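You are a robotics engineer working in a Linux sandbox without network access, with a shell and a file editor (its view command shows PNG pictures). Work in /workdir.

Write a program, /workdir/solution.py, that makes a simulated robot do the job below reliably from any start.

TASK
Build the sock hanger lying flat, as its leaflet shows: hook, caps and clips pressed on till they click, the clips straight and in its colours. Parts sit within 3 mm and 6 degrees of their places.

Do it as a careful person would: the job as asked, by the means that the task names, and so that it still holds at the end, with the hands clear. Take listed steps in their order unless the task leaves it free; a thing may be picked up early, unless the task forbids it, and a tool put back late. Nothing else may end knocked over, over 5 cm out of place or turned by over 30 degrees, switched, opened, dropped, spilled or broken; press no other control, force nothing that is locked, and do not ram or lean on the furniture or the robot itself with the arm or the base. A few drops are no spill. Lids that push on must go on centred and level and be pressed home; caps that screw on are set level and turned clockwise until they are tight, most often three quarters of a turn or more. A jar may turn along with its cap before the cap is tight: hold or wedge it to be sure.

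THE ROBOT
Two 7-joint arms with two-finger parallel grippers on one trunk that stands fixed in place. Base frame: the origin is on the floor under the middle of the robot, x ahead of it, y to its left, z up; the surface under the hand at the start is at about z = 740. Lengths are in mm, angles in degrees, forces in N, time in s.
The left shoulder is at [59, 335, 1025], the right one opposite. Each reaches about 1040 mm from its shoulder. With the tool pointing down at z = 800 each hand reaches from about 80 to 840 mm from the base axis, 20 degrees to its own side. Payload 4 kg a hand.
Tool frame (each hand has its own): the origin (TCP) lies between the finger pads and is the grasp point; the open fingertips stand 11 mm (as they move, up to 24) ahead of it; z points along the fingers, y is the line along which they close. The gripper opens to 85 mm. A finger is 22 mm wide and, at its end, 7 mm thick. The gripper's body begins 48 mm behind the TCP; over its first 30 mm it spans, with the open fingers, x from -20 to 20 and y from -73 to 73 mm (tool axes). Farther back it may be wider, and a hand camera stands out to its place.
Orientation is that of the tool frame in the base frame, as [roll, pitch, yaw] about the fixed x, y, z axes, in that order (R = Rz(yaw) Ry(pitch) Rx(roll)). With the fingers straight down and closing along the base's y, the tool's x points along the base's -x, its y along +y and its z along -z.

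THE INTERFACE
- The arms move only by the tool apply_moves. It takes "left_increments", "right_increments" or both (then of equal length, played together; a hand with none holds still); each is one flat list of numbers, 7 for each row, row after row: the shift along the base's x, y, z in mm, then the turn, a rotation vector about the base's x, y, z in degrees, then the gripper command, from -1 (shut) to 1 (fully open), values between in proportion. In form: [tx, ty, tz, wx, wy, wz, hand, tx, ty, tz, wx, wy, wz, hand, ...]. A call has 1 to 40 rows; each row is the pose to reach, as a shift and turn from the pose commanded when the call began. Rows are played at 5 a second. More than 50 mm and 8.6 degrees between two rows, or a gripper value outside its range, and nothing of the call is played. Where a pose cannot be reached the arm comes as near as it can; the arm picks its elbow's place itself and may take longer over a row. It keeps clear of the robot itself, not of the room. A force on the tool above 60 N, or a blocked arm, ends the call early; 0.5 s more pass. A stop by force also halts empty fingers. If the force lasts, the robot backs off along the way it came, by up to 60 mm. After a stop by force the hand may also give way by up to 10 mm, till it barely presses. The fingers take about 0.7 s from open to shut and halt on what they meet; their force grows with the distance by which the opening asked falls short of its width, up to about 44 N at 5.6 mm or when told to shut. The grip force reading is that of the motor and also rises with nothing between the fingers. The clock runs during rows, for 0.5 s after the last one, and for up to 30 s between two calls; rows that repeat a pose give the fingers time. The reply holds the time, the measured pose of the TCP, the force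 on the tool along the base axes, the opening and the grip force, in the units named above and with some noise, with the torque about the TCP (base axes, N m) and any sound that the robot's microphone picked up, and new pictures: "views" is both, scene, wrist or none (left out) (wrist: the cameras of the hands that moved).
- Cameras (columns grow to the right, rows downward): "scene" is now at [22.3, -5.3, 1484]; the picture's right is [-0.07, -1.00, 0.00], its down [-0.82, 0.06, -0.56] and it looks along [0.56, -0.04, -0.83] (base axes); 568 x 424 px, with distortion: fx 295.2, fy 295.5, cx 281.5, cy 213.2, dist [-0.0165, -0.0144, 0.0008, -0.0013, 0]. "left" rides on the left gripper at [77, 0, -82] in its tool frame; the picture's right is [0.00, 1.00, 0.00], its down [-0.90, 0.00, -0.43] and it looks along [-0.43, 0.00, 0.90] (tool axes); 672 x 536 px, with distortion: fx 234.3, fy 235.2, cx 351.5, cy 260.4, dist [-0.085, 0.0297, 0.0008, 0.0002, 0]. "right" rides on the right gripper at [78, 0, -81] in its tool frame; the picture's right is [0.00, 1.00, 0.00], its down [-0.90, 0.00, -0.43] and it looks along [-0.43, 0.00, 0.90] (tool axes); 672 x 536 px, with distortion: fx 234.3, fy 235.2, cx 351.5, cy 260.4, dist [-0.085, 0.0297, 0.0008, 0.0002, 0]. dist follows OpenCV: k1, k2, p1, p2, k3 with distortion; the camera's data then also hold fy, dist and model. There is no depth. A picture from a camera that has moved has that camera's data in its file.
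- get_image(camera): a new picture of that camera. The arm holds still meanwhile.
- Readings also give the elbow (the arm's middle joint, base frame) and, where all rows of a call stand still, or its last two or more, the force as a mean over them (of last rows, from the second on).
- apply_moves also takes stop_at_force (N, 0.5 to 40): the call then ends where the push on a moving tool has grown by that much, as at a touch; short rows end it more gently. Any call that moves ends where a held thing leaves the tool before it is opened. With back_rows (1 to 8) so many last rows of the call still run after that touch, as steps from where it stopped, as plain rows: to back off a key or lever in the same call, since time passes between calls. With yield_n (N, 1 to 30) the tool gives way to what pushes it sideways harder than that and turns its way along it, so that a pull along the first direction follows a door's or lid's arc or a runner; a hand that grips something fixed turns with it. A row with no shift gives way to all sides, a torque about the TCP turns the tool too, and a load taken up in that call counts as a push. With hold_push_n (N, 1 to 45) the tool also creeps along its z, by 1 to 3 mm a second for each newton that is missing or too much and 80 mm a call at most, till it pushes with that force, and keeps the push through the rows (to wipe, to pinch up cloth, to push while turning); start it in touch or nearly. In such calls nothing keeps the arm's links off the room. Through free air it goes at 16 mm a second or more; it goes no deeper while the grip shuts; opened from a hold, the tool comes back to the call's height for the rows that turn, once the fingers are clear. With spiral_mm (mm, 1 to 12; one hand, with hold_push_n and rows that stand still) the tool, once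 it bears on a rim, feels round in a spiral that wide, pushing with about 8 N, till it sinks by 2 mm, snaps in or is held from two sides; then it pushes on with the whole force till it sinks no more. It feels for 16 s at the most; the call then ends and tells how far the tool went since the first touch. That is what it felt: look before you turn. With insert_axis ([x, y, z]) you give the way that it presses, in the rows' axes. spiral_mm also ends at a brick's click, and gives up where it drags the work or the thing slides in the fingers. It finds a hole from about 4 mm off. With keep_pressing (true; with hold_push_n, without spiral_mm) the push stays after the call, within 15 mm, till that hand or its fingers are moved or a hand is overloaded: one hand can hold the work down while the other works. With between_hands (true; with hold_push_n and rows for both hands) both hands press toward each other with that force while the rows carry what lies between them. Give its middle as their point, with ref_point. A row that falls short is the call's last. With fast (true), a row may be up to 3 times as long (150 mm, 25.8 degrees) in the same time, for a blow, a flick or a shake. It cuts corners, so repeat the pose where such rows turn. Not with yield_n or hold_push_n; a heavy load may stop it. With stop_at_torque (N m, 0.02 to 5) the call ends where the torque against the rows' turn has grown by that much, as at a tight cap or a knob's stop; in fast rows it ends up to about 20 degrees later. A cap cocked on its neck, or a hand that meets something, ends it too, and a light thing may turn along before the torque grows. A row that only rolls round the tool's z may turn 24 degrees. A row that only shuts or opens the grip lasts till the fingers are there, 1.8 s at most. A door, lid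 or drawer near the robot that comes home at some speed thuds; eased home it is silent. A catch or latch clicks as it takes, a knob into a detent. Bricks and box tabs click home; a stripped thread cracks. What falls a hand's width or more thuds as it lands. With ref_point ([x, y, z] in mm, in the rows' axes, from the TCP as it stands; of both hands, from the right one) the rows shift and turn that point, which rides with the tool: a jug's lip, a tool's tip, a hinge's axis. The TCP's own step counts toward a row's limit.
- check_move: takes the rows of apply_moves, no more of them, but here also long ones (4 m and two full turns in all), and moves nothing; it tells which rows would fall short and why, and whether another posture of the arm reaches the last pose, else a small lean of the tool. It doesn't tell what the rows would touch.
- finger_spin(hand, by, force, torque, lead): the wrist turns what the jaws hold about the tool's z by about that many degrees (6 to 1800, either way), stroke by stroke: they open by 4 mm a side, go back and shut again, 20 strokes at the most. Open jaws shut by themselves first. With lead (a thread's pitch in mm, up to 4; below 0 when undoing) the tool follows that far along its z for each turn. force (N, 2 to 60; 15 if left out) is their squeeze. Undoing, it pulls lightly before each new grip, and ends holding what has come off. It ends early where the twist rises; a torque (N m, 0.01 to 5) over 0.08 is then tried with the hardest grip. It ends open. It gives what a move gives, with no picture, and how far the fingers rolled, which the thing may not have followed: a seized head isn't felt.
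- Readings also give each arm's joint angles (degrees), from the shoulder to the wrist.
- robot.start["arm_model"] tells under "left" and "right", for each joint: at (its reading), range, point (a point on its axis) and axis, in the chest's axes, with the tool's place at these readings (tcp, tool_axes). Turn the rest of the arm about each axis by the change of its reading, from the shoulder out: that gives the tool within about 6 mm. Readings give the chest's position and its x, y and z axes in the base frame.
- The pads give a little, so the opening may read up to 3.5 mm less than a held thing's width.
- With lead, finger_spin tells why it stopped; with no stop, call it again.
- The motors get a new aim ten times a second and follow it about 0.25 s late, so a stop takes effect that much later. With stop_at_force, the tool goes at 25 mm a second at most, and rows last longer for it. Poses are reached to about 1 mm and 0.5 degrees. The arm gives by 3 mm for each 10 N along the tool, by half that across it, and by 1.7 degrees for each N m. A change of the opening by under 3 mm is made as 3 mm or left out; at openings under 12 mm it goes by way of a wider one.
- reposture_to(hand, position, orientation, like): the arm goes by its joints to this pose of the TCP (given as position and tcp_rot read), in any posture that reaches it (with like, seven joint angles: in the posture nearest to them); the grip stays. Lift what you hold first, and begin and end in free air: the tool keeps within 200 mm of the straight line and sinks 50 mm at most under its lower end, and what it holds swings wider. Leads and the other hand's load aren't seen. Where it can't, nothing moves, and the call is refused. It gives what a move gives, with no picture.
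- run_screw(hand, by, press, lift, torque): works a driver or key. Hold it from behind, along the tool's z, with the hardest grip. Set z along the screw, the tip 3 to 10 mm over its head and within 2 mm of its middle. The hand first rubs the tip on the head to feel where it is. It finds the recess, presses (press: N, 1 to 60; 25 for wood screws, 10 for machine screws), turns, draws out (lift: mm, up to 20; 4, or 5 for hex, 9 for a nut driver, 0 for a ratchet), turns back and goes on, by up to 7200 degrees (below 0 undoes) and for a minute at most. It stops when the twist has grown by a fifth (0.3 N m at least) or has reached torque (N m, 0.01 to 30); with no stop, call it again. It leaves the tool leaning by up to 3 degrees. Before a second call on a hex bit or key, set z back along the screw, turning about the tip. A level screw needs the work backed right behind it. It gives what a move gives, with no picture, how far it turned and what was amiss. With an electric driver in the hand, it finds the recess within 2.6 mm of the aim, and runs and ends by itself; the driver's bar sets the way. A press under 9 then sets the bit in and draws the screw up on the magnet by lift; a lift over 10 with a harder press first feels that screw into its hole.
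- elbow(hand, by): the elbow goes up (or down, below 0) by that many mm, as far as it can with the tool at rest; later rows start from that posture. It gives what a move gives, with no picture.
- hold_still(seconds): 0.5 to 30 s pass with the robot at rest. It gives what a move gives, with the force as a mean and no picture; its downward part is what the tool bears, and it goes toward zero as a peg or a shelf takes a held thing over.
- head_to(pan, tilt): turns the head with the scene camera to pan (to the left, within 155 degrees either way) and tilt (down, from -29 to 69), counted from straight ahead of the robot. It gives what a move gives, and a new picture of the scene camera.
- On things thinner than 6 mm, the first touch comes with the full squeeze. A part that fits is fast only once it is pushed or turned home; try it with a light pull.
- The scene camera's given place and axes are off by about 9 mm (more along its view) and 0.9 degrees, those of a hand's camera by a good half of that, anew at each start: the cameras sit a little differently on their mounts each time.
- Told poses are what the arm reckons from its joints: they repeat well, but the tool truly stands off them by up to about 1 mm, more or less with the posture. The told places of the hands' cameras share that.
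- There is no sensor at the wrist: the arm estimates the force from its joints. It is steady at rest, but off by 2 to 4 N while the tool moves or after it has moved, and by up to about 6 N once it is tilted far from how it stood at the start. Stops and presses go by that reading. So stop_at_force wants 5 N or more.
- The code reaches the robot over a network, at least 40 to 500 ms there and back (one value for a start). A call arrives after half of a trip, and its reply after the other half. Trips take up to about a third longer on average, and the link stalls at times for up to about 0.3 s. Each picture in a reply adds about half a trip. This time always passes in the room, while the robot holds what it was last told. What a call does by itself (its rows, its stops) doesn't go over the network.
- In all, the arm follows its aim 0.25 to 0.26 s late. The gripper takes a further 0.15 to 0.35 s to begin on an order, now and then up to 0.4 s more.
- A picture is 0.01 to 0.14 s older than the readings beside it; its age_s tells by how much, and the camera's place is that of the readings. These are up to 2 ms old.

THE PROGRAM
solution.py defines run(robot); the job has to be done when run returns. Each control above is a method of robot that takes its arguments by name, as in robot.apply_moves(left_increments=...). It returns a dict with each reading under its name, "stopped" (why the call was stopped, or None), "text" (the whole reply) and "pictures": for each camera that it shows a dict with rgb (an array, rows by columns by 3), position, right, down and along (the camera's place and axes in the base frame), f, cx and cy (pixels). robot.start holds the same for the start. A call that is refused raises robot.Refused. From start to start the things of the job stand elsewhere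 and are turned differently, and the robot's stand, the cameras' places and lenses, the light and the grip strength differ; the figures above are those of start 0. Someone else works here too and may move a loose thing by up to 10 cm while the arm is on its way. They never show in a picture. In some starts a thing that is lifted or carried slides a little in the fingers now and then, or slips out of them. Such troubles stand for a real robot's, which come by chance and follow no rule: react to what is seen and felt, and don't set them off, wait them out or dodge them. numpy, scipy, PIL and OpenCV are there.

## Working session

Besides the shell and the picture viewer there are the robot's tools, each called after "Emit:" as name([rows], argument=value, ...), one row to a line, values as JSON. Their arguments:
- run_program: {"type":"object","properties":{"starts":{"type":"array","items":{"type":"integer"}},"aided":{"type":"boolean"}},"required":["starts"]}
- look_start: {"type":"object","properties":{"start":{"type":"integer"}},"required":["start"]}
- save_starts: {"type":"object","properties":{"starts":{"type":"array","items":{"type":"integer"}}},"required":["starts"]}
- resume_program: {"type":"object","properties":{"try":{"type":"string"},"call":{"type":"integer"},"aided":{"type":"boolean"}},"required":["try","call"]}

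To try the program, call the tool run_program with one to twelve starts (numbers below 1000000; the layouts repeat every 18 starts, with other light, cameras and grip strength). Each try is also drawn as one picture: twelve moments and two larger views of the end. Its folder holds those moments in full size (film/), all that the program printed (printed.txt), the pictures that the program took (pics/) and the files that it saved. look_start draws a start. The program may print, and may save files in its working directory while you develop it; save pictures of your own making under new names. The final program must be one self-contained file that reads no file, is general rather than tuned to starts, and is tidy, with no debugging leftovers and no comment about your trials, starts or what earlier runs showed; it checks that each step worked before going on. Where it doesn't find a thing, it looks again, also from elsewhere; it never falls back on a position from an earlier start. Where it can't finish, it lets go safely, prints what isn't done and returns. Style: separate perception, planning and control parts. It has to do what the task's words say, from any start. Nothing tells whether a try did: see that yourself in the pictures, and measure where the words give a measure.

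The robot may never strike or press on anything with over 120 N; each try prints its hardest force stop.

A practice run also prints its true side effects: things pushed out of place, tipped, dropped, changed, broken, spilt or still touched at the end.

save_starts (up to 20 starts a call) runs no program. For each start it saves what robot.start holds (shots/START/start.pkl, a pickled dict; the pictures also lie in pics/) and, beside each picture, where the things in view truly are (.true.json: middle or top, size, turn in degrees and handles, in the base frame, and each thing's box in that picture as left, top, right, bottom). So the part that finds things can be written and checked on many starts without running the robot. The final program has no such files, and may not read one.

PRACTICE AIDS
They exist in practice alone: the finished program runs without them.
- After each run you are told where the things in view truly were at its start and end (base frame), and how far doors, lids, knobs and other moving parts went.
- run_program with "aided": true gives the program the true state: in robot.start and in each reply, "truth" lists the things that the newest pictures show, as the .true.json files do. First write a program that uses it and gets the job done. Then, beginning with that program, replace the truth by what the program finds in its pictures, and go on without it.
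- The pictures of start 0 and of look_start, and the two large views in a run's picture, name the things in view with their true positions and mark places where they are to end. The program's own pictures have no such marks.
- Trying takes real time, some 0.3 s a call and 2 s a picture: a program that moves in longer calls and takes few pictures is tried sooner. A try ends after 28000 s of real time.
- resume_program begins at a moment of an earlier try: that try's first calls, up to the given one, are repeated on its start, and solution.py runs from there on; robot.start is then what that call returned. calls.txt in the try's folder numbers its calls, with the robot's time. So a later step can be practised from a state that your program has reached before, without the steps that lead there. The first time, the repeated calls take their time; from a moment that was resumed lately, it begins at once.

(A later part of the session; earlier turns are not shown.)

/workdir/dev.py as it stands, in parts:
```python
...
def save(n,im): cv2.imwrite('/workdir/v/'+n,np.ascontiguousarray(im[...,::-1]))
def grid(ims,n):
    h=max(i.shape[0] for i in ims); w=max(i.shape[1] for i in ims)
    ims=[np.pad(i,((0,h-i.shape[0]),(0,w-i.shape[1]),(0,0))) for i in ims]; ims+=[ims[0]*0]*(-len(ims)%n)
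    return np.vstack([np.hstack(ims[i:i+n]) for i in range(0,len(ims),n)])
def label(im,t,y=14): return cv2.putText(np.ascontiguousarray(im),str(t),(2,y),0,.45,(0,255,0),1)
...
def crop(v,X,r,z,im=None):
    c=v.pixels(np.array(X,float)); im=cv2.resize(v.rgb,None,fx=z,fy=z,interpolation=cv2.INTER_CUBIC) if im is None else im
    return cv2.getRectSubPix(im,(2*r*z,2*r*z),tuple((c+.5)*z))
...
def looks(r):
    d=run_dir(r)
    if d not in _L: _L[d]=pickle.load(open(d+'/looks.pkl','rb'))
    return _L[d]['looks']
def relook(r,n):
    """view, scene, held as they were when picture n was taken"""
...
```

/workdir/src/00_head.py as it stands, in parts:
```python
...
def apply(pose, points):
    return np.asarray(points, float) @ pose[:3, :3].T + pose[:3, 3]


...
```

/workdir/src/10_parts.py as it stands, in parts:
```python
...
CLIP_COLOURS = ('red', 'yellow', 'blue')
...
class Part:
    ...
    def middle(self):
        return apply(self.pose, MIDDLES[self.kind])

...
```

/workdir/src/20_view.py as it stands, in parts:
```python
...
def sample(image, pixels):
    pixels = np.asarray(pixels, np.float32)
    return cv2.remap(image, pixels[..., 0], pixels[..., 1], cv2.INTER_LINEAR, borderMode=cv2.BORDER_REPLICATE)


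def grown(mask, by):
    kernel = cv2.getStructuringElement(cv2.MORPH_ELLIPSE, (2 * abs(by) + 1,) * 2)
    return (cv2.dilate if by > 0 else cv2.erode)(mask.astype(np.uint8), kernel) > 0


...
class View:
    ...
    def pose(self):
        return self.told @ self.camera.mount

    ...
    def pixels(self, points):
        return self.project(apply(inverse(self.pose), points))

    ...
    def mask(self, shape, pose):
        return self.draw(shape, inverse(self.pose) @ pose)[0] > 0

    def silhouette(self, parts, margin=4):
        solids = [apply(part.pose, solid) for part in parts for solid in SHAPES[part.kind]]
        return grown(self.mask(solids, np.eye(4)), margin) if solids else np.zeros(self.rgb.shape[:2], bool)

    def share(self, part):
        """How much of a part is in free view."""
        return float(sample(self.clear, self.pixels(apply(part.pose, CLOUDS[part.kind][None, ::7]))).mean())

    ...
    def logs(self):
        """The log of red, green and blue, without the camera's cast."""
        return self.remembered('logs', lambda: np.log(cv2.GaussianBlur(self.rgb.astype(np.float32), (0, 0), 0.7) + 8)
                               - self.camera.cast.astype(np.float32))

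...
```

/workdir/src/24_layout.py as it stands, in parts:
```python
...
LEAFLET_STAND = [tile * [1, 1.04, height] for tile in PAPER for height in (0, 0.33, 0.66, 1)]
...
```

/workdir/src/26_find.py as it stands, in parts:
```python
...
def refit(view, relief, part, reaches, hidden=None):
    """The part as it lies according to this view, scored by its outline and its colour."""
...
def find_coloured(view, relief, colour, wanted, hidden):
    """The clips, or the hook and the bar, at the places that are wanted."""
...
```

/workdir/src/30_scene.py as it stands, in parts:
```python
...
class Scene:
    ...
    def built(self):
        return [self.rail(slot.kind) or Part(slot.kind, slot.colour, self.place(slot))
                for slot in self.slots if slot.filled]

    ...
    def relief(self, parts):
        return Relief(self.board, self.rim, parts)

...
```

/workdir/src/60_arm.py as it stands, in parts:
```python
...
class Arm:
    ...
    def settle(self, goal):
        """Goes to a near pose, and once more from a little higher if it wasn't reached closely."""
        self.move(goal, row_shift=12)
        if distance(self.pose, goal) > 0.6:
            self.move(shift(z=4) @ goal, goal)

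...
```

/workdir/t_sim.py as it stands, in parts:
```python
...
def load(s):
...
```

```bash
cd /workdir && cat src/20_view.py; cat > t_tmp.py <<'EOF'
from dev import *
ims=[]
for n in (1389,1402,2010,2066,):
    v,sc,h=relook('019_start3',n)
    p=min([p for p in sc.loose if p.name=='yellow clip'],key=lambda p:np.linalg.norm(p.middle[:2]-v.tool[:2,3]))
    t=[t for t in v.truth if 'yellow' in t['name']]; t=min(t,key=lambda t:np.linalg.norm(np.array(t['centre'][:2])-p.middle[:2])); print(n,t)
    ims.append(label(crop(v,t['centre'],64,3),n))
L=[l['n'] for l in looks('019_start3')]
for ln in ('yellow clip r0 \[653','yellow clip r0 \[685'): pass
for n in L:
    v,sc,h=relook('019_start3',n) if 250<n<420 else (None,None,None)
    if v is None or h: continue
    c=[p for p in sc.loose if p.kind=='clip' and np.linalg.norm(p.middle[:2]-v.tool[:2,3])<20]
    if c and len(ims)<8: ims.append(label(crop(v,c[0].middle,64,3),n))
save('a.png',grid(ims,4))
EOF
python3 t_tmp.py
```

```text
# ======================================================================================
# Perception: pictures, colours and outlines
# ======================================================================================

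WOOD_TINT = np.array([0.20, 0.0, -0.35])  # log of the board's red and blue over its green
CONTRASTS = {  # the mix of red, green and blue in which a colour stands out from its surroundings
    'red': (1.0, -1.2, 0.0), 'yellow': (0.0, 0.75, -1.0), 'blue': (-0.8, 0.0, 1.0), 'teal': (-1.0, 1.0, 0.0),
    'white': (0.0, 0.0, 0.7), 'black': (-0.4, -0.5, 0.0), 'lit teal': (-1.0, 1.0, 0.0)}
FACE_COLOURS = {'frame': 'white', 'bar': 'lit teal'}
HUES = CLIP_COLOURS + ('teal', 'wood')  # these show in the shade too


def ramp(value, middle, width):
    return np.clip((value - middle) / width + 0.5, 0, 1)


def sample(image, pixels):
    pixels = np.asarray(pixels, np.float32)
    return cv2.remap(image, pixels[..., 0], pixels[..., 1], cv2.INTER_LINEAR, borderMode=cv2.BORDER_REPLICATE)


def grown(mask, by):
    kernel = cv2.getStructuringElement(cv2.MORPH_ELLIPSE, (2 * abs(by) + 1,) * 2)
    return (cv2.dilate if by > 0 else cv2.erode)(mask.astype(np.uint8), kernel) > 0


@dataclass
class Camera:
    """What is learnt about a hand's camera: how it really sits, and its colour cast."""
    mount: np.ndarray = field(default_factory=lambda: np.eye(4))
    cast: np.ndarray = field(default_factory=lambda: np.zeros(3))
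    calibrated: bool = False


class View:
    """A hand camera's picture, with the lens and the hand that took it."""

    def __init__(self, picture, camera, tool, width):
        self.rgb, self.camera, self.tool, self.width = np.asarray(picture['rgb']), camera, tool, width
        axes = np.array([picture['right'], picture['down'], picture['along']], float).T
        self.told = shift(*picture['position'])
        self.told[:3, :3] = Rotation.from_matrix(axes).as_matrix()
        self.lens = np.array([[picture['f'], 0, picture['cx']],
                              [0, picture.get('fy', picture['f']), picture['cy']], [0, 0, 1]], float)
        self.distortion = np.array(picture.get('dist', np.zeros(5)), float)
        self.known = {}

    @property
    def pose(self):
        return self.told @ self.camera.mount

    def project(self, local):
        """The pixels of points given in the camera's own axes."""
        x, y = np.moveaxis(local[..., :2] / np.maximum(local[..., 2:], 1.0), -1, 0)
        k1, k2, p1, p2, k3 = self.distortion
        square = np.minimum(x * x + y * y, 4.0)
        radial = 1 + square * (k1 + square * (k2 + square * k3))
        bent = np.stack([x * radial + 2 * p1 * x * y + p2 * (square + 2 * x * x),
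                         y * radial + 2 * p2 * x * y + p1 * (square + 2 * y * y)], -1)
        return np.clip(bent * np.diag(self.lens)[:2] + self.lens[:2, 2], -3000, 3000)

    def pixels(self, points):
        return self.project(apply(inverse(self.pose), points))

    def rays(self, pixels):
        plane = cv2.undistortPointsIter(np.array(pixels, float).reshape(-1, 1, 2), self.lens, self.distortion,
                                        None, None, (3, 12, 1e-6)).reshape(-1, 2)
        return np.c_[plane, np.ones(len(plane))]

    def on_level(self, pixels, z):
        """The points at height z that are seen at these pixels."""
        rays = self.rays(pixels) @ self.pose[:3, :3].T
        return self.pose[:3, 3] + rays * (z - self.pose[2, 3]) / np.minimum(rays[:, 2:], -0.05)

    def draw(self, shape, local, zoom=1):
        """A shape's mask at a pose in the camera's axes, and its top left pixel; zoomed masks are cropped."""
        points, ends = apply(local, np.vstack(shape)), np.cumsum([len(solid) for solid in shape])
        corners, size = self.project(points), np.array(self.rgb.shape[1::-1])
        low = np.clip(np.floor(corners.min(0)) - 2, -4, size) if zoom > 1 else np.zeros(2)
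        high = np.clip(np.ceil(corners.max(0)) + 3, low + 1, size + 4) if zoom > 1 else size
        mask = np.zeros((zoom * (high - low)).astype(int)[::-1], np.uint8)
        corners = np.round((corners - low) * zoom * 16).astype(np.int32)
        for first, last, depth in zip([0, *ends], ends, np.minimum.reduceat(points[:, 2], [0, *ends[:-1]])):
            if depth > 5:
                cv2.fillConvexPoly(mask, cv2.convexHull(corners[first:last]), 1, cv2.LINE_8, 4)
        return mask, low

    def mask(self, shape, pose):
        return self.draw(shape, inverse(self.pose) @ pose)[0] > 0

    def silhouette(self, parts, margin=4):
        solids = [apply(part.pose, solid) for part in parts for solid in SHAPES[part.kind]]
        return grown(self.mask(solids, np.eye(4)), margin) if solids else np.zeros(self.rgb.shape[:2], bool)

    def share(self, part):
        """How much of a part is in free view."""
        return float(sample(self.clear, self.pixels(apply(part.pose, CLOUDS[part.kind][None, ::7]))).mean())

    def outline(self, shape, local):
        """Points on a shape's outline: their pixels, outward normals and places on the shape."""
        zoom, span = 4, 6
        mask, corner = self.draw(shape, local, zoom)
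        loops = [loop[:, 0] / zoom + corner for loop in cv2.findContours(mask, cv2.RETR_LIST, cv2.CHAIN_APPROX_NONE)[0]
                 if len(loop) > 5 * span]
        if not loops:
            return np.zeros((0, 2)), np.zeros((0, 2)), np.zeros((0, 3))
        pixels = np.vstack([(sum(np.roll(loop, i, 0) for i in range(-2, 3)) / 5)[::span] for loop in loops])
        along = np.vstack([(np.roll(loop, -span, 0) - np.roll(loop, span, 0))[::span] for loop in loops])
        normals = along[:, ::-1] * [-1, 1] / (np.linalg.norm(along, axis=1)[:, None] + 1e-9)
        corners = apply(local, np.vstack(shape))
        depths = corners[cKDTree(self.project(corners)).query(pixels)[1], 2:]
        return pixels, normals, apply(inverse(local), self.rays(pixels) * depths)

    def remembered(self, name, compute):
        key = name, self.camera.calibrated, self.camera.cast.tobytes()
            self.known[key] = compute()

    @property
    def clear(self):
        """The pixels that the hand doesn't hide."""
        def compute():
            clear = ~grown(self.mask(hand_shape(self.width), self.tool), 1 if self.camera.calibrated else 24)
            clear[[0, 1, -2, -1]] = clear[:, [0, 1, -2, -1]] = False
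            return clear.astype(np.uint8)
        return self.remembered('clear', compute)

    @property
    def logs(self):
        """The log of red, green and blue, without the camera's cast."""
        return self.remembered('logs', lambda: np.log(cv2.GaussianBlur(self.rgb.astype(np.float32), (0, 0), 0.7) + 8)
                               - self.camera.cast.astype(np.float32))

    def matte(self, colour):
        """How surely each pixel has a colour, from 0 to 1."""
        def compute():
            light = self.logs[..., 1]
            red, blue = self.logs[..., 0] - light, self.logs[..., 2] - light
            if colour == 'white':
                small = cv2.resize(light * 40, None, fx=0.25, fy=0.25, interpolation=cv2.INTER_AREA).astype(np.uint8)
                light = light - cv2.resize(cv2.medianBlur(small, 21), light.shape[::-1]) / np.float32(40)
            return {
                'red': lambda: ramp(red + 0.5 * blue, 0.22, 0.2),
                'yellow': lambda: np.minimum(ramp(-blue - 1.7 * red, 0.15, 0.14), ramp(red - 0.5 * blue, 0.25, 0.08)),
                'blue': lambda: ramp(blue, 0.05, 0.12),
                'teal': lambda: np.minimum(ramp(-red - 0.5 * blue, 0.2, 0.16), ramp(0.02, blue, 0.06)),
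                'wood': lambda: np.minimum(ramp(-blue, 0.235, 0.08), ramp(0.32, red, 0.04)),
                'neutral': lambda: np.minimum(ramp(0.21, np.abs(blue), 0.08), ramp(0.2, np.abs(red), 0.08)),
                'white': lambda: np.minimum(self.matte('neutral'), ramp(light, 0.1, 0.1)),
                'grey': lambda: 1 - self.matte('wood'),
                'coloured': lambda: sum(self.matte(colour) for colour in CLIP_COLOURS + ('teal',)),
            }[colour]().astype(np.float32)
        return self.remembered(colour, compute)

    def contrast(self, colour):
        def compute():
            light = cv2.GaussianBlur(self.rgb[..., 1].astype(np.float32), (0, 0), 15) + 20
            return np.exp(self.logs) @ np.float32(CONTRASTS[colour]) / light
        return self.remembered(colour + ' contrast', compute)

    def edges(self, colour, pixels, normals, reach):
        """How far out along each normal the edge of a thing of this colour lies, and how plain it is."""
        steps = np.arange(-2 * reach - 4, 2 * reach + 5) / 2
        lines = pixels[:, None] + normals[:, None] * steps[:, None]
        if colour == 'grey':
            profile = sample(self.logs, lines)
            drop = np.linalg.norm(profile[:, :-4] - profile[:, 4:], axis=2) * 2
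        else:
            profile = sample(self.matte(colour) if reach > 2 and colour in HUES else self.contrast(colour), lines)
            drop = (profile[:, :-4] - profile[:, 4:] + profile[:, 1:-3] - profile[:, 3:-1]) * 1.5
        steps, rows = steps[2:-2], np.arange(len(pixels))
        best = np.argmax((drop * np.exp(-0.5 * (steps / reach) ** 2))[:, 1:-1], axis=1) + 1
        for _ in range(2):
            best = np.clip(best + np.argmax([drop[rows, best + i] for i in (-1, 0, 1)], 0) - 1, 1, len(steps) - 2)
        before, peak, after = (drop[rows, best + i] for i in (-1, 0, 1))
        offsets = steps[best] + np.clip((before - after) / np.minimum(before - 2 * peak + after, -1e-6), -1, 1) / 4
        return offsets, ramp(peak, 0.16, 0.2)

    def shows(self, pixels, normals, hidden=None):
        """Which outline points have a free view to both sides."""
        clear = self.clear if hidden is None else self.clear * ~hidden
        return sample(clear, pixels[:, None] + normals[:, None] * np.array([-1.5, 2.5])[:, None]).min(1) > 0


def align(targets, local_pose, spread, reaches):
    """Finds the parameters at which a thing's outline lies on the edges in the pictures.

    Each target is a view, a shape, its colour and the pixels that hide it. local_pose(parameters, view) is the
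    thing's pose in that camera's axes, spread tells how far from zero each parameter may be, and reaches how many
    pixels each pass searches. Also returns the share of the outline that was found.
    """
    count = len(spread)
    spread = np.append(spread, 0.15)  # the last parameter is by how many pixels blur swells the shape
    parameters, found = np.zeros(count + 1), 0.0
    for reach in reaches:
        slopes, offsets, weights = [], [], []
        for view, shape, colour, hidden in targets:
            local = local_pose(parameters[:count], view)
            pixels, normals, points = view.outline(shape, local)
            shown = view.shows(pixels, normals, hidden) if len(pixels) else np.zeros(0, bool)
            if shown.sum() < 8:
                continue
            pixels, normals, points = pixels[shown], normals[shown], points[shown]
            offset, weight = view.edges(colour, pixels + parameters[count] * normals, normals, reach)
            base = view.project(apply(local, points))
            moved = [view.project(apply(local_pose(parameters[:count] + step, view), points)) - base
                     for step in np.eye(count) * 0.05]
            slopes.append(np.c_[(np.array(moved) * normals).sum(2).T / 0.05, np.ones(len(points))])
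            offsets.append(offset)
            weights.append(weight)
        if not slopes:
            return parameters[:count], 0.0
        slopes, offsets, weights = np.vstack(slopes), np.hstack(offsets), np.hstack(weights)
        step = np.zeros(count + 1)
        for scale in np.array([1.0, 0.5, 0.3, 0.25, 0.25]) * reach:
            trust = weights / (1 + ((offsets - slopes @ step) / scale) ** 2)
            step = np.linalg.solve(slopes.T @ (slopes * trust[:, None]) + np.diag(spread ** -2.0),
                                   slopes.T @ (trust * offsets) - parameters / spread ** 2)
        parameters = parameters + step
        found = float(np.mean(weights * np.exp(-0.5 * (offsets - slopes @ step) ** 2)))
    return parameters[:count], found


def fit(targets, pose, pivot, spread, reaches):
    """Shifts and turns a pose onto the pictures. The six spreads are along and about the pivot's axes."""
    free = np.flatnonzero(spread)

    def posed(parameters):
        motion = np.zeros(6)
        motion[free] = parameters
        return pivot @ shift(*motion[:3]) @ turn(*motion[3:]) @ inverse(pivot) @ pose

    parameters, found = align(targets, lambda parameters, view: inverse(view.pose) @ posed(parameters),
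                              np.array(spread)[free], reaches)
    return posed(parameters), found


def calibrate(views, frame):
    """Finds how a camera really sits on its hand from its views of the frame, and with that the frame's pose."""
    camera, first = views[0].camera, views[0].camera.mount

    def posed(parameters):
        return (first @ shift(*parameters[:3]) @ turn(*parameters[3:6]),
                frame @ shift(*parameters[6:9]) @ turn(z=parameters[9]))

    def local_pose(parameters, view):
        mount, pose = posed(parameters)
        return inverse(view.told @ mount) @ pose

    parameters, found = align([(view, FACES['frame'], 'white', None) for view in views], local_pose,
                              [8, 8, 8, 1, 1, 1, 20, 20, 8, 5], [20, 14, 10, 6, 4, 2, 2])
    camera.mount, frame = posed(parameters)
    return frame, found
1389 {'name': 'yellow hanger clip', 'centre': [512.0, -225.0, 756.0], 'size': [18.0, 82.0, 14.0], 'yaw': 170.0, 'tilt': 180, 'foot_top_z': [749.0, 763.0]}
1402 {'name': 'yellow hanger clip', 'centre': [525.0, 268.0, 756.0], 'size': [18.0, 82.0, 14.0], 'yaw': 85.0, 'tilt': 180, 'foot_top_z': [749.0, 763.0]}
2010 {'name': 'yellow hanger clip', 'centre': [607.0, -117.0, 756.0], 'size': [18.0, 82.0, 14.0], 'yaw': 85.0, 'tilt': 180, 'foot_top_z': [749.0, 763.0]}
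2066 {'name': 'yellow hanger clip', 'centre': [607.0, -117.0, 756.0], 'size': [18.0, 82.0, 14.0], 'yaw': 85.0, 'tilt': 180, 'foot_top_z': [749.0, 763.0]}/workdir/t_tmp.py:9: SyntaxWarning: invalid escape sequence '\['
  for ln in ('yellow clip r0 \[653','yellow clip r0 \[685'): pass
/workdir/t_tmp.py:9: SyntaxWarning: invalid escape sequence '\['
  for ln in ('yellow clip r0 \[653','yellow clip r0 \[685'): pass
```

View /workdir/v/a.png

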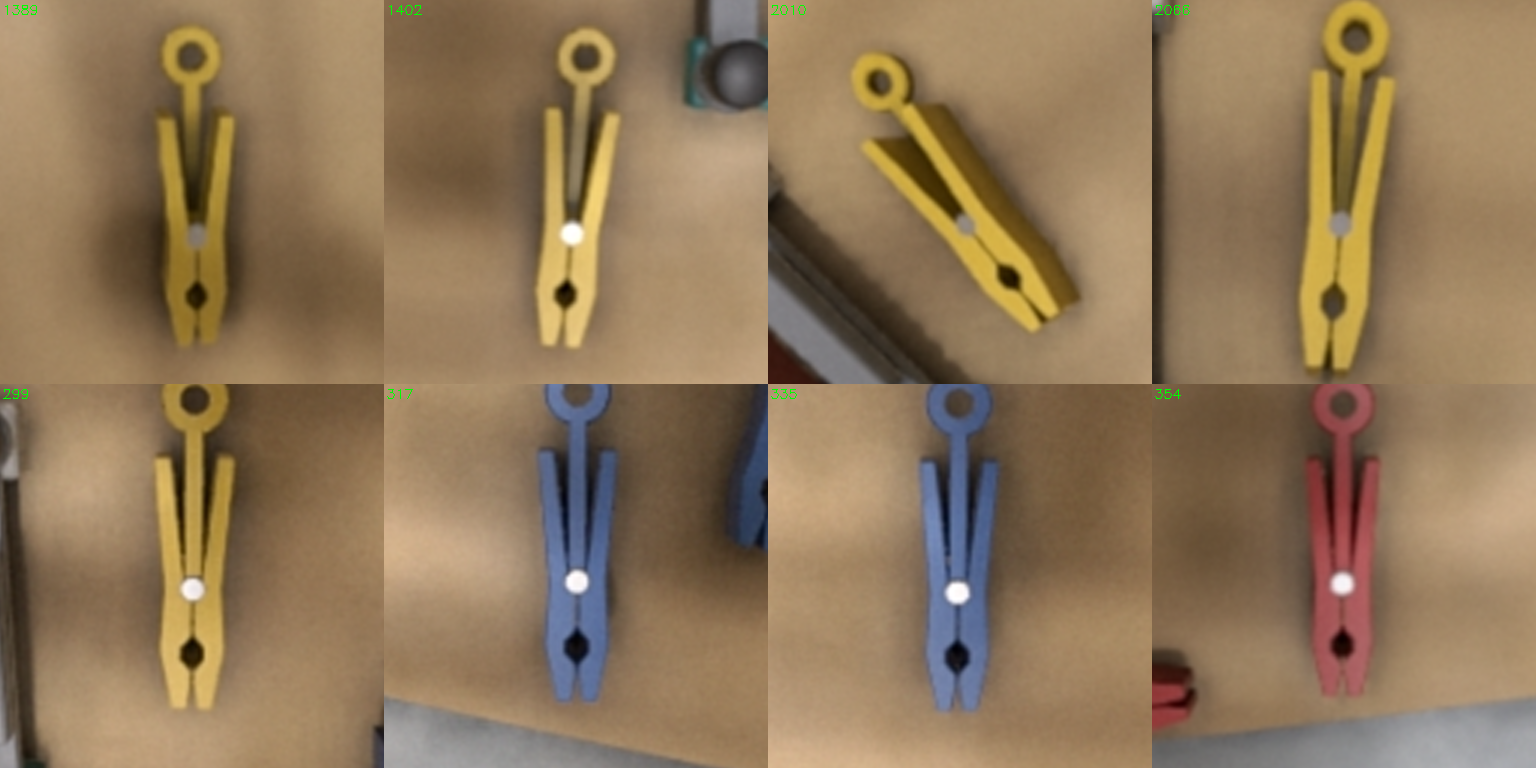

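```bash
cd /workdir && cat > t_stem.py <<'EOF'
from dev import *
def cue(view,pose):
    xs=np.linspace(-38,-29,7); ys=4.7+(xs+44)/31*2.65
    pts=np.array([[[x,s*y,14] for x,y in zip(xs,ys)] for s in (0,1,-1)])
    l=sample(view.logs.max(2),view.pixels(apply(pose,pts))).mean(1)
    return l[1:].min()-l[0], l[1:].mean()-l[0]
rows=[]
for run in sys.argv[1:]:
    Ls=[l for l in looks(run) if l['scene'] and l['scene']['leaflet'] is not None and l['truth']]
    seen=set()
    for l in Ls:
        key=tuple(np.round(l['tool'][:3,3]/12))+(sum(f for _,f in l['scene']['slots']),sum(t.get('tilt',0)>150 for t in l['truth']))
        if key in seen or l['held']: continue
        seen.add(key)
        v,sc,h=relook(run,l['n']); relief=sc.relief(sc.built())
        for colour in CLIP_COLOURS:
            hidden=grown(v.mask(LEAFLET_STAND,sc.leaflet),6)|v.silhouette([p for p in sc.built() if p.colour==colour])
            for p in find_coloured(v,relief,colour,lambda P:np.linalg.norm((P-v.pose[:3,3])[...,:2],axis=-1)<200,hidden):
                if v.share(p)<0.8: continue
                ts=[t for t in v.truth if t['name']==colour+' hanger clip' and np.linalg.norm(np.array(t['centre'][:2])-apply(p.pose,[-34,0,7])[:2])<12]
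                if not ts: continue
                up=p if p.rest==0 else refit(v,relief,Part('clip',colour,relief.settle('clip',0,*p.middle[:2],p.yaw)),[5,3,2],hidden)
                d=p.middle-v.pose[:3,3]
                rows.append((run,l['n'],colour,ts[0].get('tilt',0),p.rest,p.score,*cue(v,up.pose),np.linalg.norm(d),np.degrees(np.arctan2(np.hypot(*d[:2]),-d[2]))))
pickle.dump(rows,open(f'/tmp/stem_{sys.argv[1]}.pkl','wb'))
EOF
(python3 t_stem.py 019_start3 019_start6 019_start9 & python3 t_stem.py 019_start4 019_start0 018_start1; wait); cat > t_tmp.py <<'EOF'
import pickle,glob,numpy as np
R=sum((pickle.load(open(f,'rb')) for f in glob.glob('/tmp/stem_*.pkl')),[])
up=[r for r in R if r[3]<30]; print(len(up),'upright; rests',np.bincount([r[4] for r in up]))
for lo,hi in ((0,200),(200,260),(260,999)):
    a=np.array([r[6:8] for r in up if lo<r[8]<hi]); print(lo,hi,len(a),np.percentile(a,[1,50,95,99,100],axis=0).T.round(2))
for r in sorted(up,key=lambda r:-r[6])[:8]+[r for r in up if r[4]]: print('UP',*[f'{x:.2f}' if isinstance(x,float) else x for x in r])
for r in R:
    if r[3]>150: print('DOWN',*[f'{x:.2f}' if isinstance(x,float) else x for x in r])
sd=[r for r in R if 60<r[3]<120]; print(len(sd),'side; rests',np.bincount([r[4] for r in sd]))
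EOF
python3 t_tmp.py
```

```text
314 upright; rests [311   2   1]
0 200 127 [[-0.12 -0.02  0.03  0.04  0.05]
 [-0.03  0.01  0.04  0.06  0.07]]
200 260 130 [[-0.06 -0.    0.02  0.03  0.03]
 [-0.02  0.01  0.03  0.05  0.06]]
260 999 57 [[-0.05  0.    0.04  0.04  0.04]
 [-0.02  0.01  0.04  0.05  0.05]]
UP 018_start1 49 red 0 0 0.7863771 0.053864956 0.061057568 190.19 16.12
UP 019_start6 502 red 0 0 0.79249096 0.04561186 0.06114626 184.13 13.74
UP 018_start1 45 red 0 0 0.8594343 0.041073322 0.044217587 294.16 14.95
UP 019_start0 475 blue 0 0 0.87393314 0.039371967 0.049483776 194.96 12.94
UP 019_start3 59 yellow 0 0 0.8871503 0.03823471 0.043259144 322.29 32.68
UP 019_start3 160 yellow 0 0 0.82422656 0.03812027 0.0690794 156.84 25.11
UP 019_start9 47 red 0 0 0.82830864 0.037451267 0.046004295 296.05 22.05
UP 019_start9 567 blue 0 0 0.84801775 0.03743553 0.045436382 179.24 14.63
UP 019_start9 283 yellow 0 1 0.5872381 0.0042438507 0.005100727 200.59 44.96
UP 019_start9 301 red 0 2 0.45743507 0.0033416748 0.013980389 251.30 53.63
UP 019_start4 278 yellow 0 1 0.6349085 -0.0018391609 0.0036244392 208.80 46.42
DOWN 019_start3 1387 yellow 180 3 0.77998906 0.9651427 0.997025 220.34 12.88
DOWN 019_start3 1389 yellow 180 3 0.7906852 1.184936 1.1965079 184.82 21.48
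DOWN 019_start3 1402 yellow 180 0 0.7140734 0.5918441 0.6652808 186.26 12.62
DOWN 019_start3 1434 yellow 171 3 0.7292909 0.878078 0.89115906 164.86 41.42
DOWN 019_start3 1441 yellow 171 0 0.708116 0.5819359 0.6003933 306.43 25.82
DOWN 019_start3 1443 yellow 171 0 0.6967484 0.6016669 0.6020746 226.49 21.16
DOWN 019_start3 1458 yellow 171 0 0.7448613 0.909359 0.9506483 176.49 14.88
DOWN 019_start3 1470 yellow 180 3 0.8437062 0.5677128 0.5738964 185.62 23.83
DOWN 019_start3 1473 yellow 180 3 0.85101163 0.6904435 0.69305706 194.11 20.96
DOWN 019_start3 1487 yellow 180 3 0.8335421 0.90763044 0.9081178 204.84 29.10
DOWN 019_start3 2008 yellow 180 3 0.8295524 0.98951864 0.99280596 234.04 23.10
DOWN 019_start3 2010 yellow 180 3 0.8798169 1.0178757 1.025455 214.84 33.49
DOWN 019_start3 2052 yellow 180 3 0.8865064 1.0376468 1.039093 277.83 39.37
DOWN 019_start3 2054 yellow 180 3 0.87294793 1.0516219 1.0516987 257.28 44.74
DOWN 019_start3 2066 yellow 180 3 0.773165 0.5884261 0.5892544 190.30 19.85
DOWN 019_start3 2112 yellow 180 0 0.7231933 0.7309227 0.79695034 183.28 13.69
DOWN 019_start3 2130 yellow 180 3 0.89729935 1.0010896 1.0013962 281.38 40.09
DOWN 019_start3 2189 yellow 180 0 0.7148106 0.7196975 0.79603386 184.27 14.13
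33 side; rests [ 0  9 24]
```

```bash
cd /workdir && ./lg 019_start5 246 270; ./lg 019_start5 326 340; ./lg 019_start5 360 393;  ./sm 019_start5 1500 400 | grep -v " r[12] .*t35\]$" | head -40
```

```text
 #127 237s r 23 [792.2 -429.8 835.7 y-72.0 p14.7 r17.5] F [ 0. -3. 1.] w85.2
 #128 239s r 4 [817.6 -479.1 822.7 y-93.2 p15.1 r19.9] F [-0. -1. 2.] w85.2
 #129 picture 130_right
 observe view130 [ 844.65 -495.54 744.54] 110 (0.8s)
 fresh grey link r0 [848.3 -498.8 739.5 h92.2] s0.65 moved [ 3.64 -3.27 0. ]
< next_plan Plan(right G(grey link r0 [848.3 -498.8 739.5 h92.2] s0.65 tool[841.7 -504.5 772.7 y-92.1 p31.2 r15.8] w12.0 o28.0) -> [756.7 -462.5 748.5 h-30.0]) (0.5s)
> pick G(grey link r0 [848.3 -498.8 739.5 h92.2] s0.65 tool[841.7 -504.5 772.7 y-92.1 p31.2 r15.8] w12.0 o28.0)
 #130 242s r 3 [817.0 -480.0 880.0 y-93.1 p15.2 r19.7] F [ 1. -2. 1.] w27.6
 #131 245s r reposture_to [816.8 -479.9 880.5 y-93.2 p15.4 r19.9] F [-0. -3. 1.] w27.6
 #132 247s r 7 [841.9 -504.7 797.4 y-92.2 p30.9 r15.7] F [-2. -2. 0.] w27.6
 #133 249s r 7 [841.7 -505.2 774.4 y-92.2 p30.9 r15.7] F [-2. -2. 2.] w27.6 s8
 #134 251s r 1 [842.2 -504.6 774.1 y-92.3 p30.9 r15.9] F [-1. -3. 2.] w17.6
 #135 252s r 2 [842.4 -504.4 773.9 y-92.2 p31.5 r15.9] F [ 1. -3. 4.] w17.6 s8
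 #136 253s r 1 [842.1 -505.0 780.2 y-92.2 p31.5 r15.9] F [-2. -2. 8.] w0.0
 !! TROUBLE the fingers missed the grey link
> recover
 #137 254s r 4 [841.8 -503.9 816.3 y-92.0 p31.2 r15.9] F [-2. -2. 2.] w0.0 STOP e tool
 !! TROUBLE the right arm was stopped: stopped in row 4 (right hand): the held thing left the tool
> recover
 #138 255s r 2 [841.7 -504.0 821.4 y-92.0 p31.2 r15.8] F [-0. -3. 1.] w0.0
 > review
 #139 260s r 16 [630.3 -67.6 941.9 y-0.1 p10.1 r0.0] F [ 1. -3. 1.] w85.2
 #140 picture 141_right
 track frame 0.99 [692.2 -67.8 748.5 h0.0] moved [0.7 -0.1 0.0 h0.1]
 fresh grey link r0 [843.3 -496.3 744.5 h97.9 t12.3] s0.52 moved [-10.09 -1.37 4.95]
< next_plan Plan(right G(grey link r0 [843.3 -496.3 744.5 h97.9 t12.3] s0.52 tool[840.7 -500.3 771.9 y-85.9 p41.5 r10.9] w14.5 o40.5) -> [528.7 -162.4 748.5 h-90.0]) (0.4
> pick G(grey link r0 [843.3 -496.3 744.5 h97.9 t12.3] s0.52 tool[840.7 -500.3 771.9 y-85.9 p41.5 r10.9] w14.5 o40.5)
 #165 312s r 9 [840.1 -500.7 798.1 y-85.8 p41.7 r11.0] F [-2. -2. 0.] w40.4
 #166 314s r 8 [840.8 -501.0 773.9 y-85.9 p41.7 r10.9] F [ 0. -2. 0.] w40.4 s8
 #167 316s r 1 [840.7 -500.7 774.4 y-85.9 p41.7 r11.1] F [ 1. -1. 1.] w20.4
 #168 318s r 3 [840.6 -500.7 774.3 y-86.0 p41.8 r11.2] F [ 1. -2. 4.] w20.4 s8
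 #169 319s r 1 [841.0 -500.4 779.9 y-86.1 p41.9 r11.0] F [-2. -1. 9.] w0.0
 !! TROUBLE the fingers missed the grey link
> recover
 #170 320s r 4 [840.6 -500.4 812.1 y-86.0 p41.5 r10.7] F [-1. -1. 0.] w0.0 STOP e tool
 !! TROUBLE the right arm was stopped: stopped in row 4 (right hand): the held thing left the tool
> recover
 #171 321s r 2 [840.7 -500.7 818.7 y-85.9 p41.5 r10.7] F [-0. -0. -0.] w0.0
 observe view180 [ 850.9 -495.85 744.54] 110 (0.7s)
 fresh grey link r0 [856.3 -495.6 739.5 h91.9] s0.60 moved [5.41 0.26 0. ]
< next_plan Plan(right G(grey link r0 [856.3 -495.6 739.5 h91.9] s0.60 tool[849.5 -492.7 770.7 y89.8 p-15.6 r-15.2] w12.0 o28.0) -> [756.6 -486.5 748.5 h-0.0]) (0.5s)
> pick G(grey link r0 [856.3 -495.6 739.5 h91.9] s0.60 tool[849.5 -492.7 770.7 y89.8 p-15.6 r-15.2] w12.0 o28.0)
 #180 346s r 8 [849.1 -492.2 795.8 y90.1 p-15.7 r-15.4] F [ 2. -3. 0.] w28.4
 #181 348s r 7 [849.1 -492.9 773.6 y90.0 p-15.7 r-15.4] F [ 1. -2. 2.] w28.4 s8
 #182 350s r 1 [849.4 -492.4 771.5 y90.0 p-15.7 r-15.4] F [ 0. -2. 1.] w18.4
 #183 351s r 2 [849.7 -492.5 771.1 y89.5 p-15.4 r-15.0] F [ 0. -1. 1.] w18.4 s8
 #184 352s r 1 [850.9 -492.2 775.2 y89.5 p-15.5 r-15.3] F [-1. -1. 3.] w13.6
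 #185 354s r 7 [850.0 -492.5 824.7 y89.6 p-15.4 r-15.0] F [ 0. -1. 1.] w13.6
> lay_down [756.6 -486.5 748.5 h-0.0]
 #186 358s r 15 [500.0 -260.4 878.9 y-0.0 p-0.2 r0.1] F [-1. -0. 1.] w13.6
 #187 359s r reposture_to [500.1 -260.3 878.4 y0.1 p-0.2 r-0.0] F [ 0. -0. 1.] w13.6
 #188 364s r 22 [722.9 -458.3 833.4 y-158.5 p-14.0 r0.2] F [-0. 0. 0.] w13.6
 #189 365s r 4 [753.4 -486.1 826.8 y179.8 p-16.1 r-0.1] F [-0. -2. 1.] w13.6
 #190 picture 191_right
 held grey link r0 [760.1 -485.6 791.0 h-2.5 t4.6] s0.38 moved [3.01 0.77 0.13] [ 1.02 -4.37 -2.6 ]
 observe view191 [ 756.64 -486.48 753.54] 100 (0.6s)
 #191 367s r 2 [753.2 -486.2 807.3 y179.4 p-16.1 r-0.1] F [-1. -3. 1.] w13.6
 #192 369s r 7 [752.3 -486.6 784.8 y179.4 p-16.1 r-0.1] F [-0. -1. 1.] w13.6 s8
 #193 370s r 1 [752.6 -486.7 784.3 y179.7 p-15.8 r-0.3] F [-2. -1. 1.] w22.8
 #194 372s r 6 [752.4 -486.9 816.6 y179.7 p-15.8 r-0.3] F [ 0. -1. 1.] w22.8
< next_plan Plan(right G(grey link r0 [756.0 -486.9 748.5 h-0.3] s0.60 tool[753.7 -486.9 776.8 y-0.3 p12.0 r-0.0] w12.0 o28.0) -> <the right link>) (0.0s)
> look_at grey link r0 [756.0 -486.9 748.5 h-0.3] s0.60 -0.30
 #195 377s r 23 [746.4 -486.5 833.4 y-20.7 p9.1 r-0.2] F [-1. -1. 0.] w85.2
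 #196 378s r 4 [745.0 -486.6 835.6 y-0.2 p12.2 r0.1] F [-0. -3. 1.] w85.2
 #197 picture 198_right
 observe view198 [ 755.97 -486.89 753.54] 110 (1.1s)
 fresh grey link r2 [749.9 -488.2 758.8 h2.1 t111.0] s0.41 moved [-6.04 -1.33 10.26]
< next_plan Plan(right G(grey link r2 [749.9 -488.2 758.8 h2.1 t111.0] s0.41 tool[749.7 -482.2 780.0 y2.1 p0.0 r-0.0] w16.4 o42.4) -> [564.8 170.7 761.0 h-0.0 t35.0]) (0.
> pick G(grey link r2 [749.9 -488.2 758.8 h2.1 t111.0] s0.41 tool[749.7 -482.2 780.0 y2.1 p0.0 r-0.0] w16.4 o42.4)

1556:grey link r0 [579 179 748 h-1] [y-1 p12 r-0] w12 o28) -> <the right link>
1680: !! TROUBLE the pin for the right link wasn't found -> [552 149 748 h30]
2065:grey link r0 [555 80 748 h56] [y56 p12 r-0] w12 o28) -> <the right link>
2108: !! TROUBLE the part for the right link is held badly -> [552 125 748 h30]
2252:> search () <function Builder.search.<locals>.<lambda> at 0x7f7d1c76d6c0>
2708:> search () <function Builder.search.<locals>.<lambda> at 0x7f7d19a4b100>
2724:> search () <function Builder.search.<locals>.<lambda> at 0x7f7d1c76d6c0>
2740:> search () <function Builder.search.<locals>.<lambda> at 0x7f7d1c7cbc40>
2809:> search () <function Builder.search.<locals>.<lambda> at 0x7f7d1c7cb420>
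3021:> search () <function Builder.search.<locals>.<lambda> at 0x7f7d1c7156c0>
3084:> search () <function Builder.search.<locals>.<lambda> at 0x7f7d1c7fd580>
3753:grey link r0 [579 142 748 h59] [y59 p12 r-0] w12 o28) -> <the right link>
3822: !! TROUBLE the right link doesn't lie on its pins
3839:> search () <function Builder.search.<locals>.<lambda> at 0x7f7d1c7fd080>
3900:> search () <function Builder.search.<locals>.<lambda> at 0x7f7d1c7cb1a0>
3922:grey link r0 [642 -225 758 h15] [y15 p8 r-0] w12 o38) -> [552 -354 751 h30]
3949:grey link r0 [553 -354 748 h29] [y29 p12 r-0] w12 o28) -> <the right link>
3989:black cap r0 [858 -236 739 h0] [y-0 p20 r-0] w16 o32) -> <the frame's right cap>
4010: > press_with_fingertips <the frame's right cap>
4038:red clip r0 [595 -257 748 h0] [y0 p8 r-0] w18 o44) -> [577 -267 748 h-30]
4061:black cap r0 [730 -391 748 h0] [y-0 p12 r-0] w16 o32) -> <the bar's right cap>
4148: !! TROUBLE the pin for the bar's right cap wasn't found -> [732 -390 748 h-0]
4182:black cap r0 [817 59 748 h0] [y-0 p20 r-0] w16 o32) -> <the frame's left cap>
4217:black cap r0 [857 240 739 h0] [y-0 p20 r-0] w16 o32) -> <the bar's left cap>
4254:black cap r0 [733 -389 748 h0] [y-0 p12 r-0] w16 o32) -> <the bar's right cap>
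4341: !! TROUBLE the pin for the bar's right cap wasn't found -> [732 -390 748 h-0]
4374:black cap r0 [735 -390 748 h0] [y-0 p12 r-0] w16 o32) -> <the bar's right cap>
4429:yellow clip r0 [702 -270 748 h0] [y0 p12 r-0] w18 o34) -> <the frame's clip 5>
4464:red clip r0 [577 -267 748 h-29] [y-29 p12 r-0] w18 o34) -> <the frame's clip 6>
4499:blue clip r0 [697 -324 748 h-8] [y-8 p12 r-0] w18 o34) -> <the frame's clip 4>
4534:blue clip r0 [540 -301 748 h41] [y41 p12 r-0] w18 o34) -> <the frame's clip 3>
4569:yellow clip r0 [682 -392 748 h-28] [y-28 p12 r-0] w18 o34) -> <the frame's clip 2>
4604:red clip r0 [619 -403 748 h-0] [y-0 p12 r-0] w18 o34) -> <the frame's clip 1>
4640:yellow clip r0 [675 -456 748 h15] [y15 p12 r-0] w18 o34) -> <the bar's clip 4>
4676:blue clip r0 [564 337 748 h81] [y81 p12 r-0] w18 o34) -> <the bar's clip 1>
4711:red clip r0 [724 301 748 h30] [y30 p12 r-0] w18 o34) -> <the bar's clip 2>
4746:blue clip r0 [609 411 748 h81] [y81 p12 r-0] w18 o34) -> <the bar's clip 6>
5676:!! TROUBLE the job makes no headway
5680:END 3131 calls 5408 s; cpu 412
```

```bash
cd /workdir && cat > t_tmp.py <<'EOF'
from dev import *
import collections
rows=[]
for run in ('019_start5',):
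    for l in looks(run):
        if not l['truth'] or l['held'] or not l['scene']: continue
        for t in l['truth']:
            if 'link' in t['name'] and np.linalg.norm(np.array(t['centre'][:2])-l['tool'][:2,3])<45:
                g=[q for q in l['scene']['loose'] if q[0]=='link']
                rows.append((l['n'],t.get('tilt',0),t['centre'],t['yaw'],t['size']))
print(collections.Counter(r[1] for r in rows))
print([(r[0],r[1]) for r in rows])
pick=[]
for lo,hi,k in ((0,10,3),(100,120,6),(170,181,3)):
    rr=[r for r in rows if lo<=r[1]<hi]; pick+=[rr[i] for i in np.linspace(0,len(rr)-1,k).astype(int)]
ims=[]
for n,tilt,c,yaw,size in pick:
    v,sc,h=relook('019_start5',n); ims.append(label(crop(v,c,85,2),f'{n} t{tilt} {size}'))
save('a.png',grid(ims,4))
EOF
python3 t_tmp.py
```

```text
Counter({111: 132, 180: 6, 0: 2, 170: 1})
[(130, 111), (143, 111), (146, 0), (162, 0), (165, 111), (176, 111), (180, 111), (198, 111), (212, 111), (226, 111), (242, 111), (256, 111), (274, 111), (286, 111), (298, 111), (310, 111), (322, 111), (334, 111), (346, 111), (360, 111), (374, 111), (386, 111), (403, 111), (421, 111), (439, 111), (457, 111), (473, 111), (491, 111), (507, 111), (525, 111), (543, 111), (561, 111), (579, 111), (597, 111), (615, 111), (633, 111), (645, 111), (657, 111), (669, 111), (681, 111), (697, 111), (709, 111), (721, 111), (733, 111), (745, 111), (757, 111), (769, 111), (781, 111), (793, 111), (805, 111), (817, 111), (829, 111), (841, 111), (855, 111), (968, 111), (982, 111), (995, 111), (1012, 111), (1030, 111), (1048, 111), (1066, 111), (1078, 111), (1094, 111), (1106, 111), (1118, 111), (1130, 111), (1142, 111), (1154, 111), (1166, 111), (1211, 111), (1226, 111), (1243, 111), (1261, 111), (1279, 111), (1283, 111), (1297, 111), (1314, 111), (1332, 111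), (1344, 111), (1356, 111), (1368, 111), (1380, 111), (1396, 111), (1408, 111), (1420, 111), (1432, 111), (1444, 111), (1456, 111), (1468, 111), (1482, 111), (1496, 111), (1508, 111), (1525, 111), (1533, 111), (1537, 111), (1551, 111), (1568, 111), (1578, 111), (1592, 111), (1604, 111), (1620, 111), (1634, 111), (1648, 111), (1665, 111), (1683, 111), (1711, 111), (1715, 111), (1727, 111), (1743, 111), (1757, 111), (1774, 111), (1792, 111), (1804, 111), (1816, 111), (1828, 111), (1840, 111), (1852, 111), (1868, 111), (1882, 111), (1894, 111), (1906, 111), (1918, 111), (1930, 111), (1942, 111), (1954, 111), (1966, 111), (1978, 111), (1990, 111), (2002, 111), (2014, 111), (2028, 111), (2042, 111), (2056, 111), (2070, 111), (2117, 180), (2122, 180), (2148, 180), (2154, 180), (2170, 180), (2187, 170), (2509, 180)]
```

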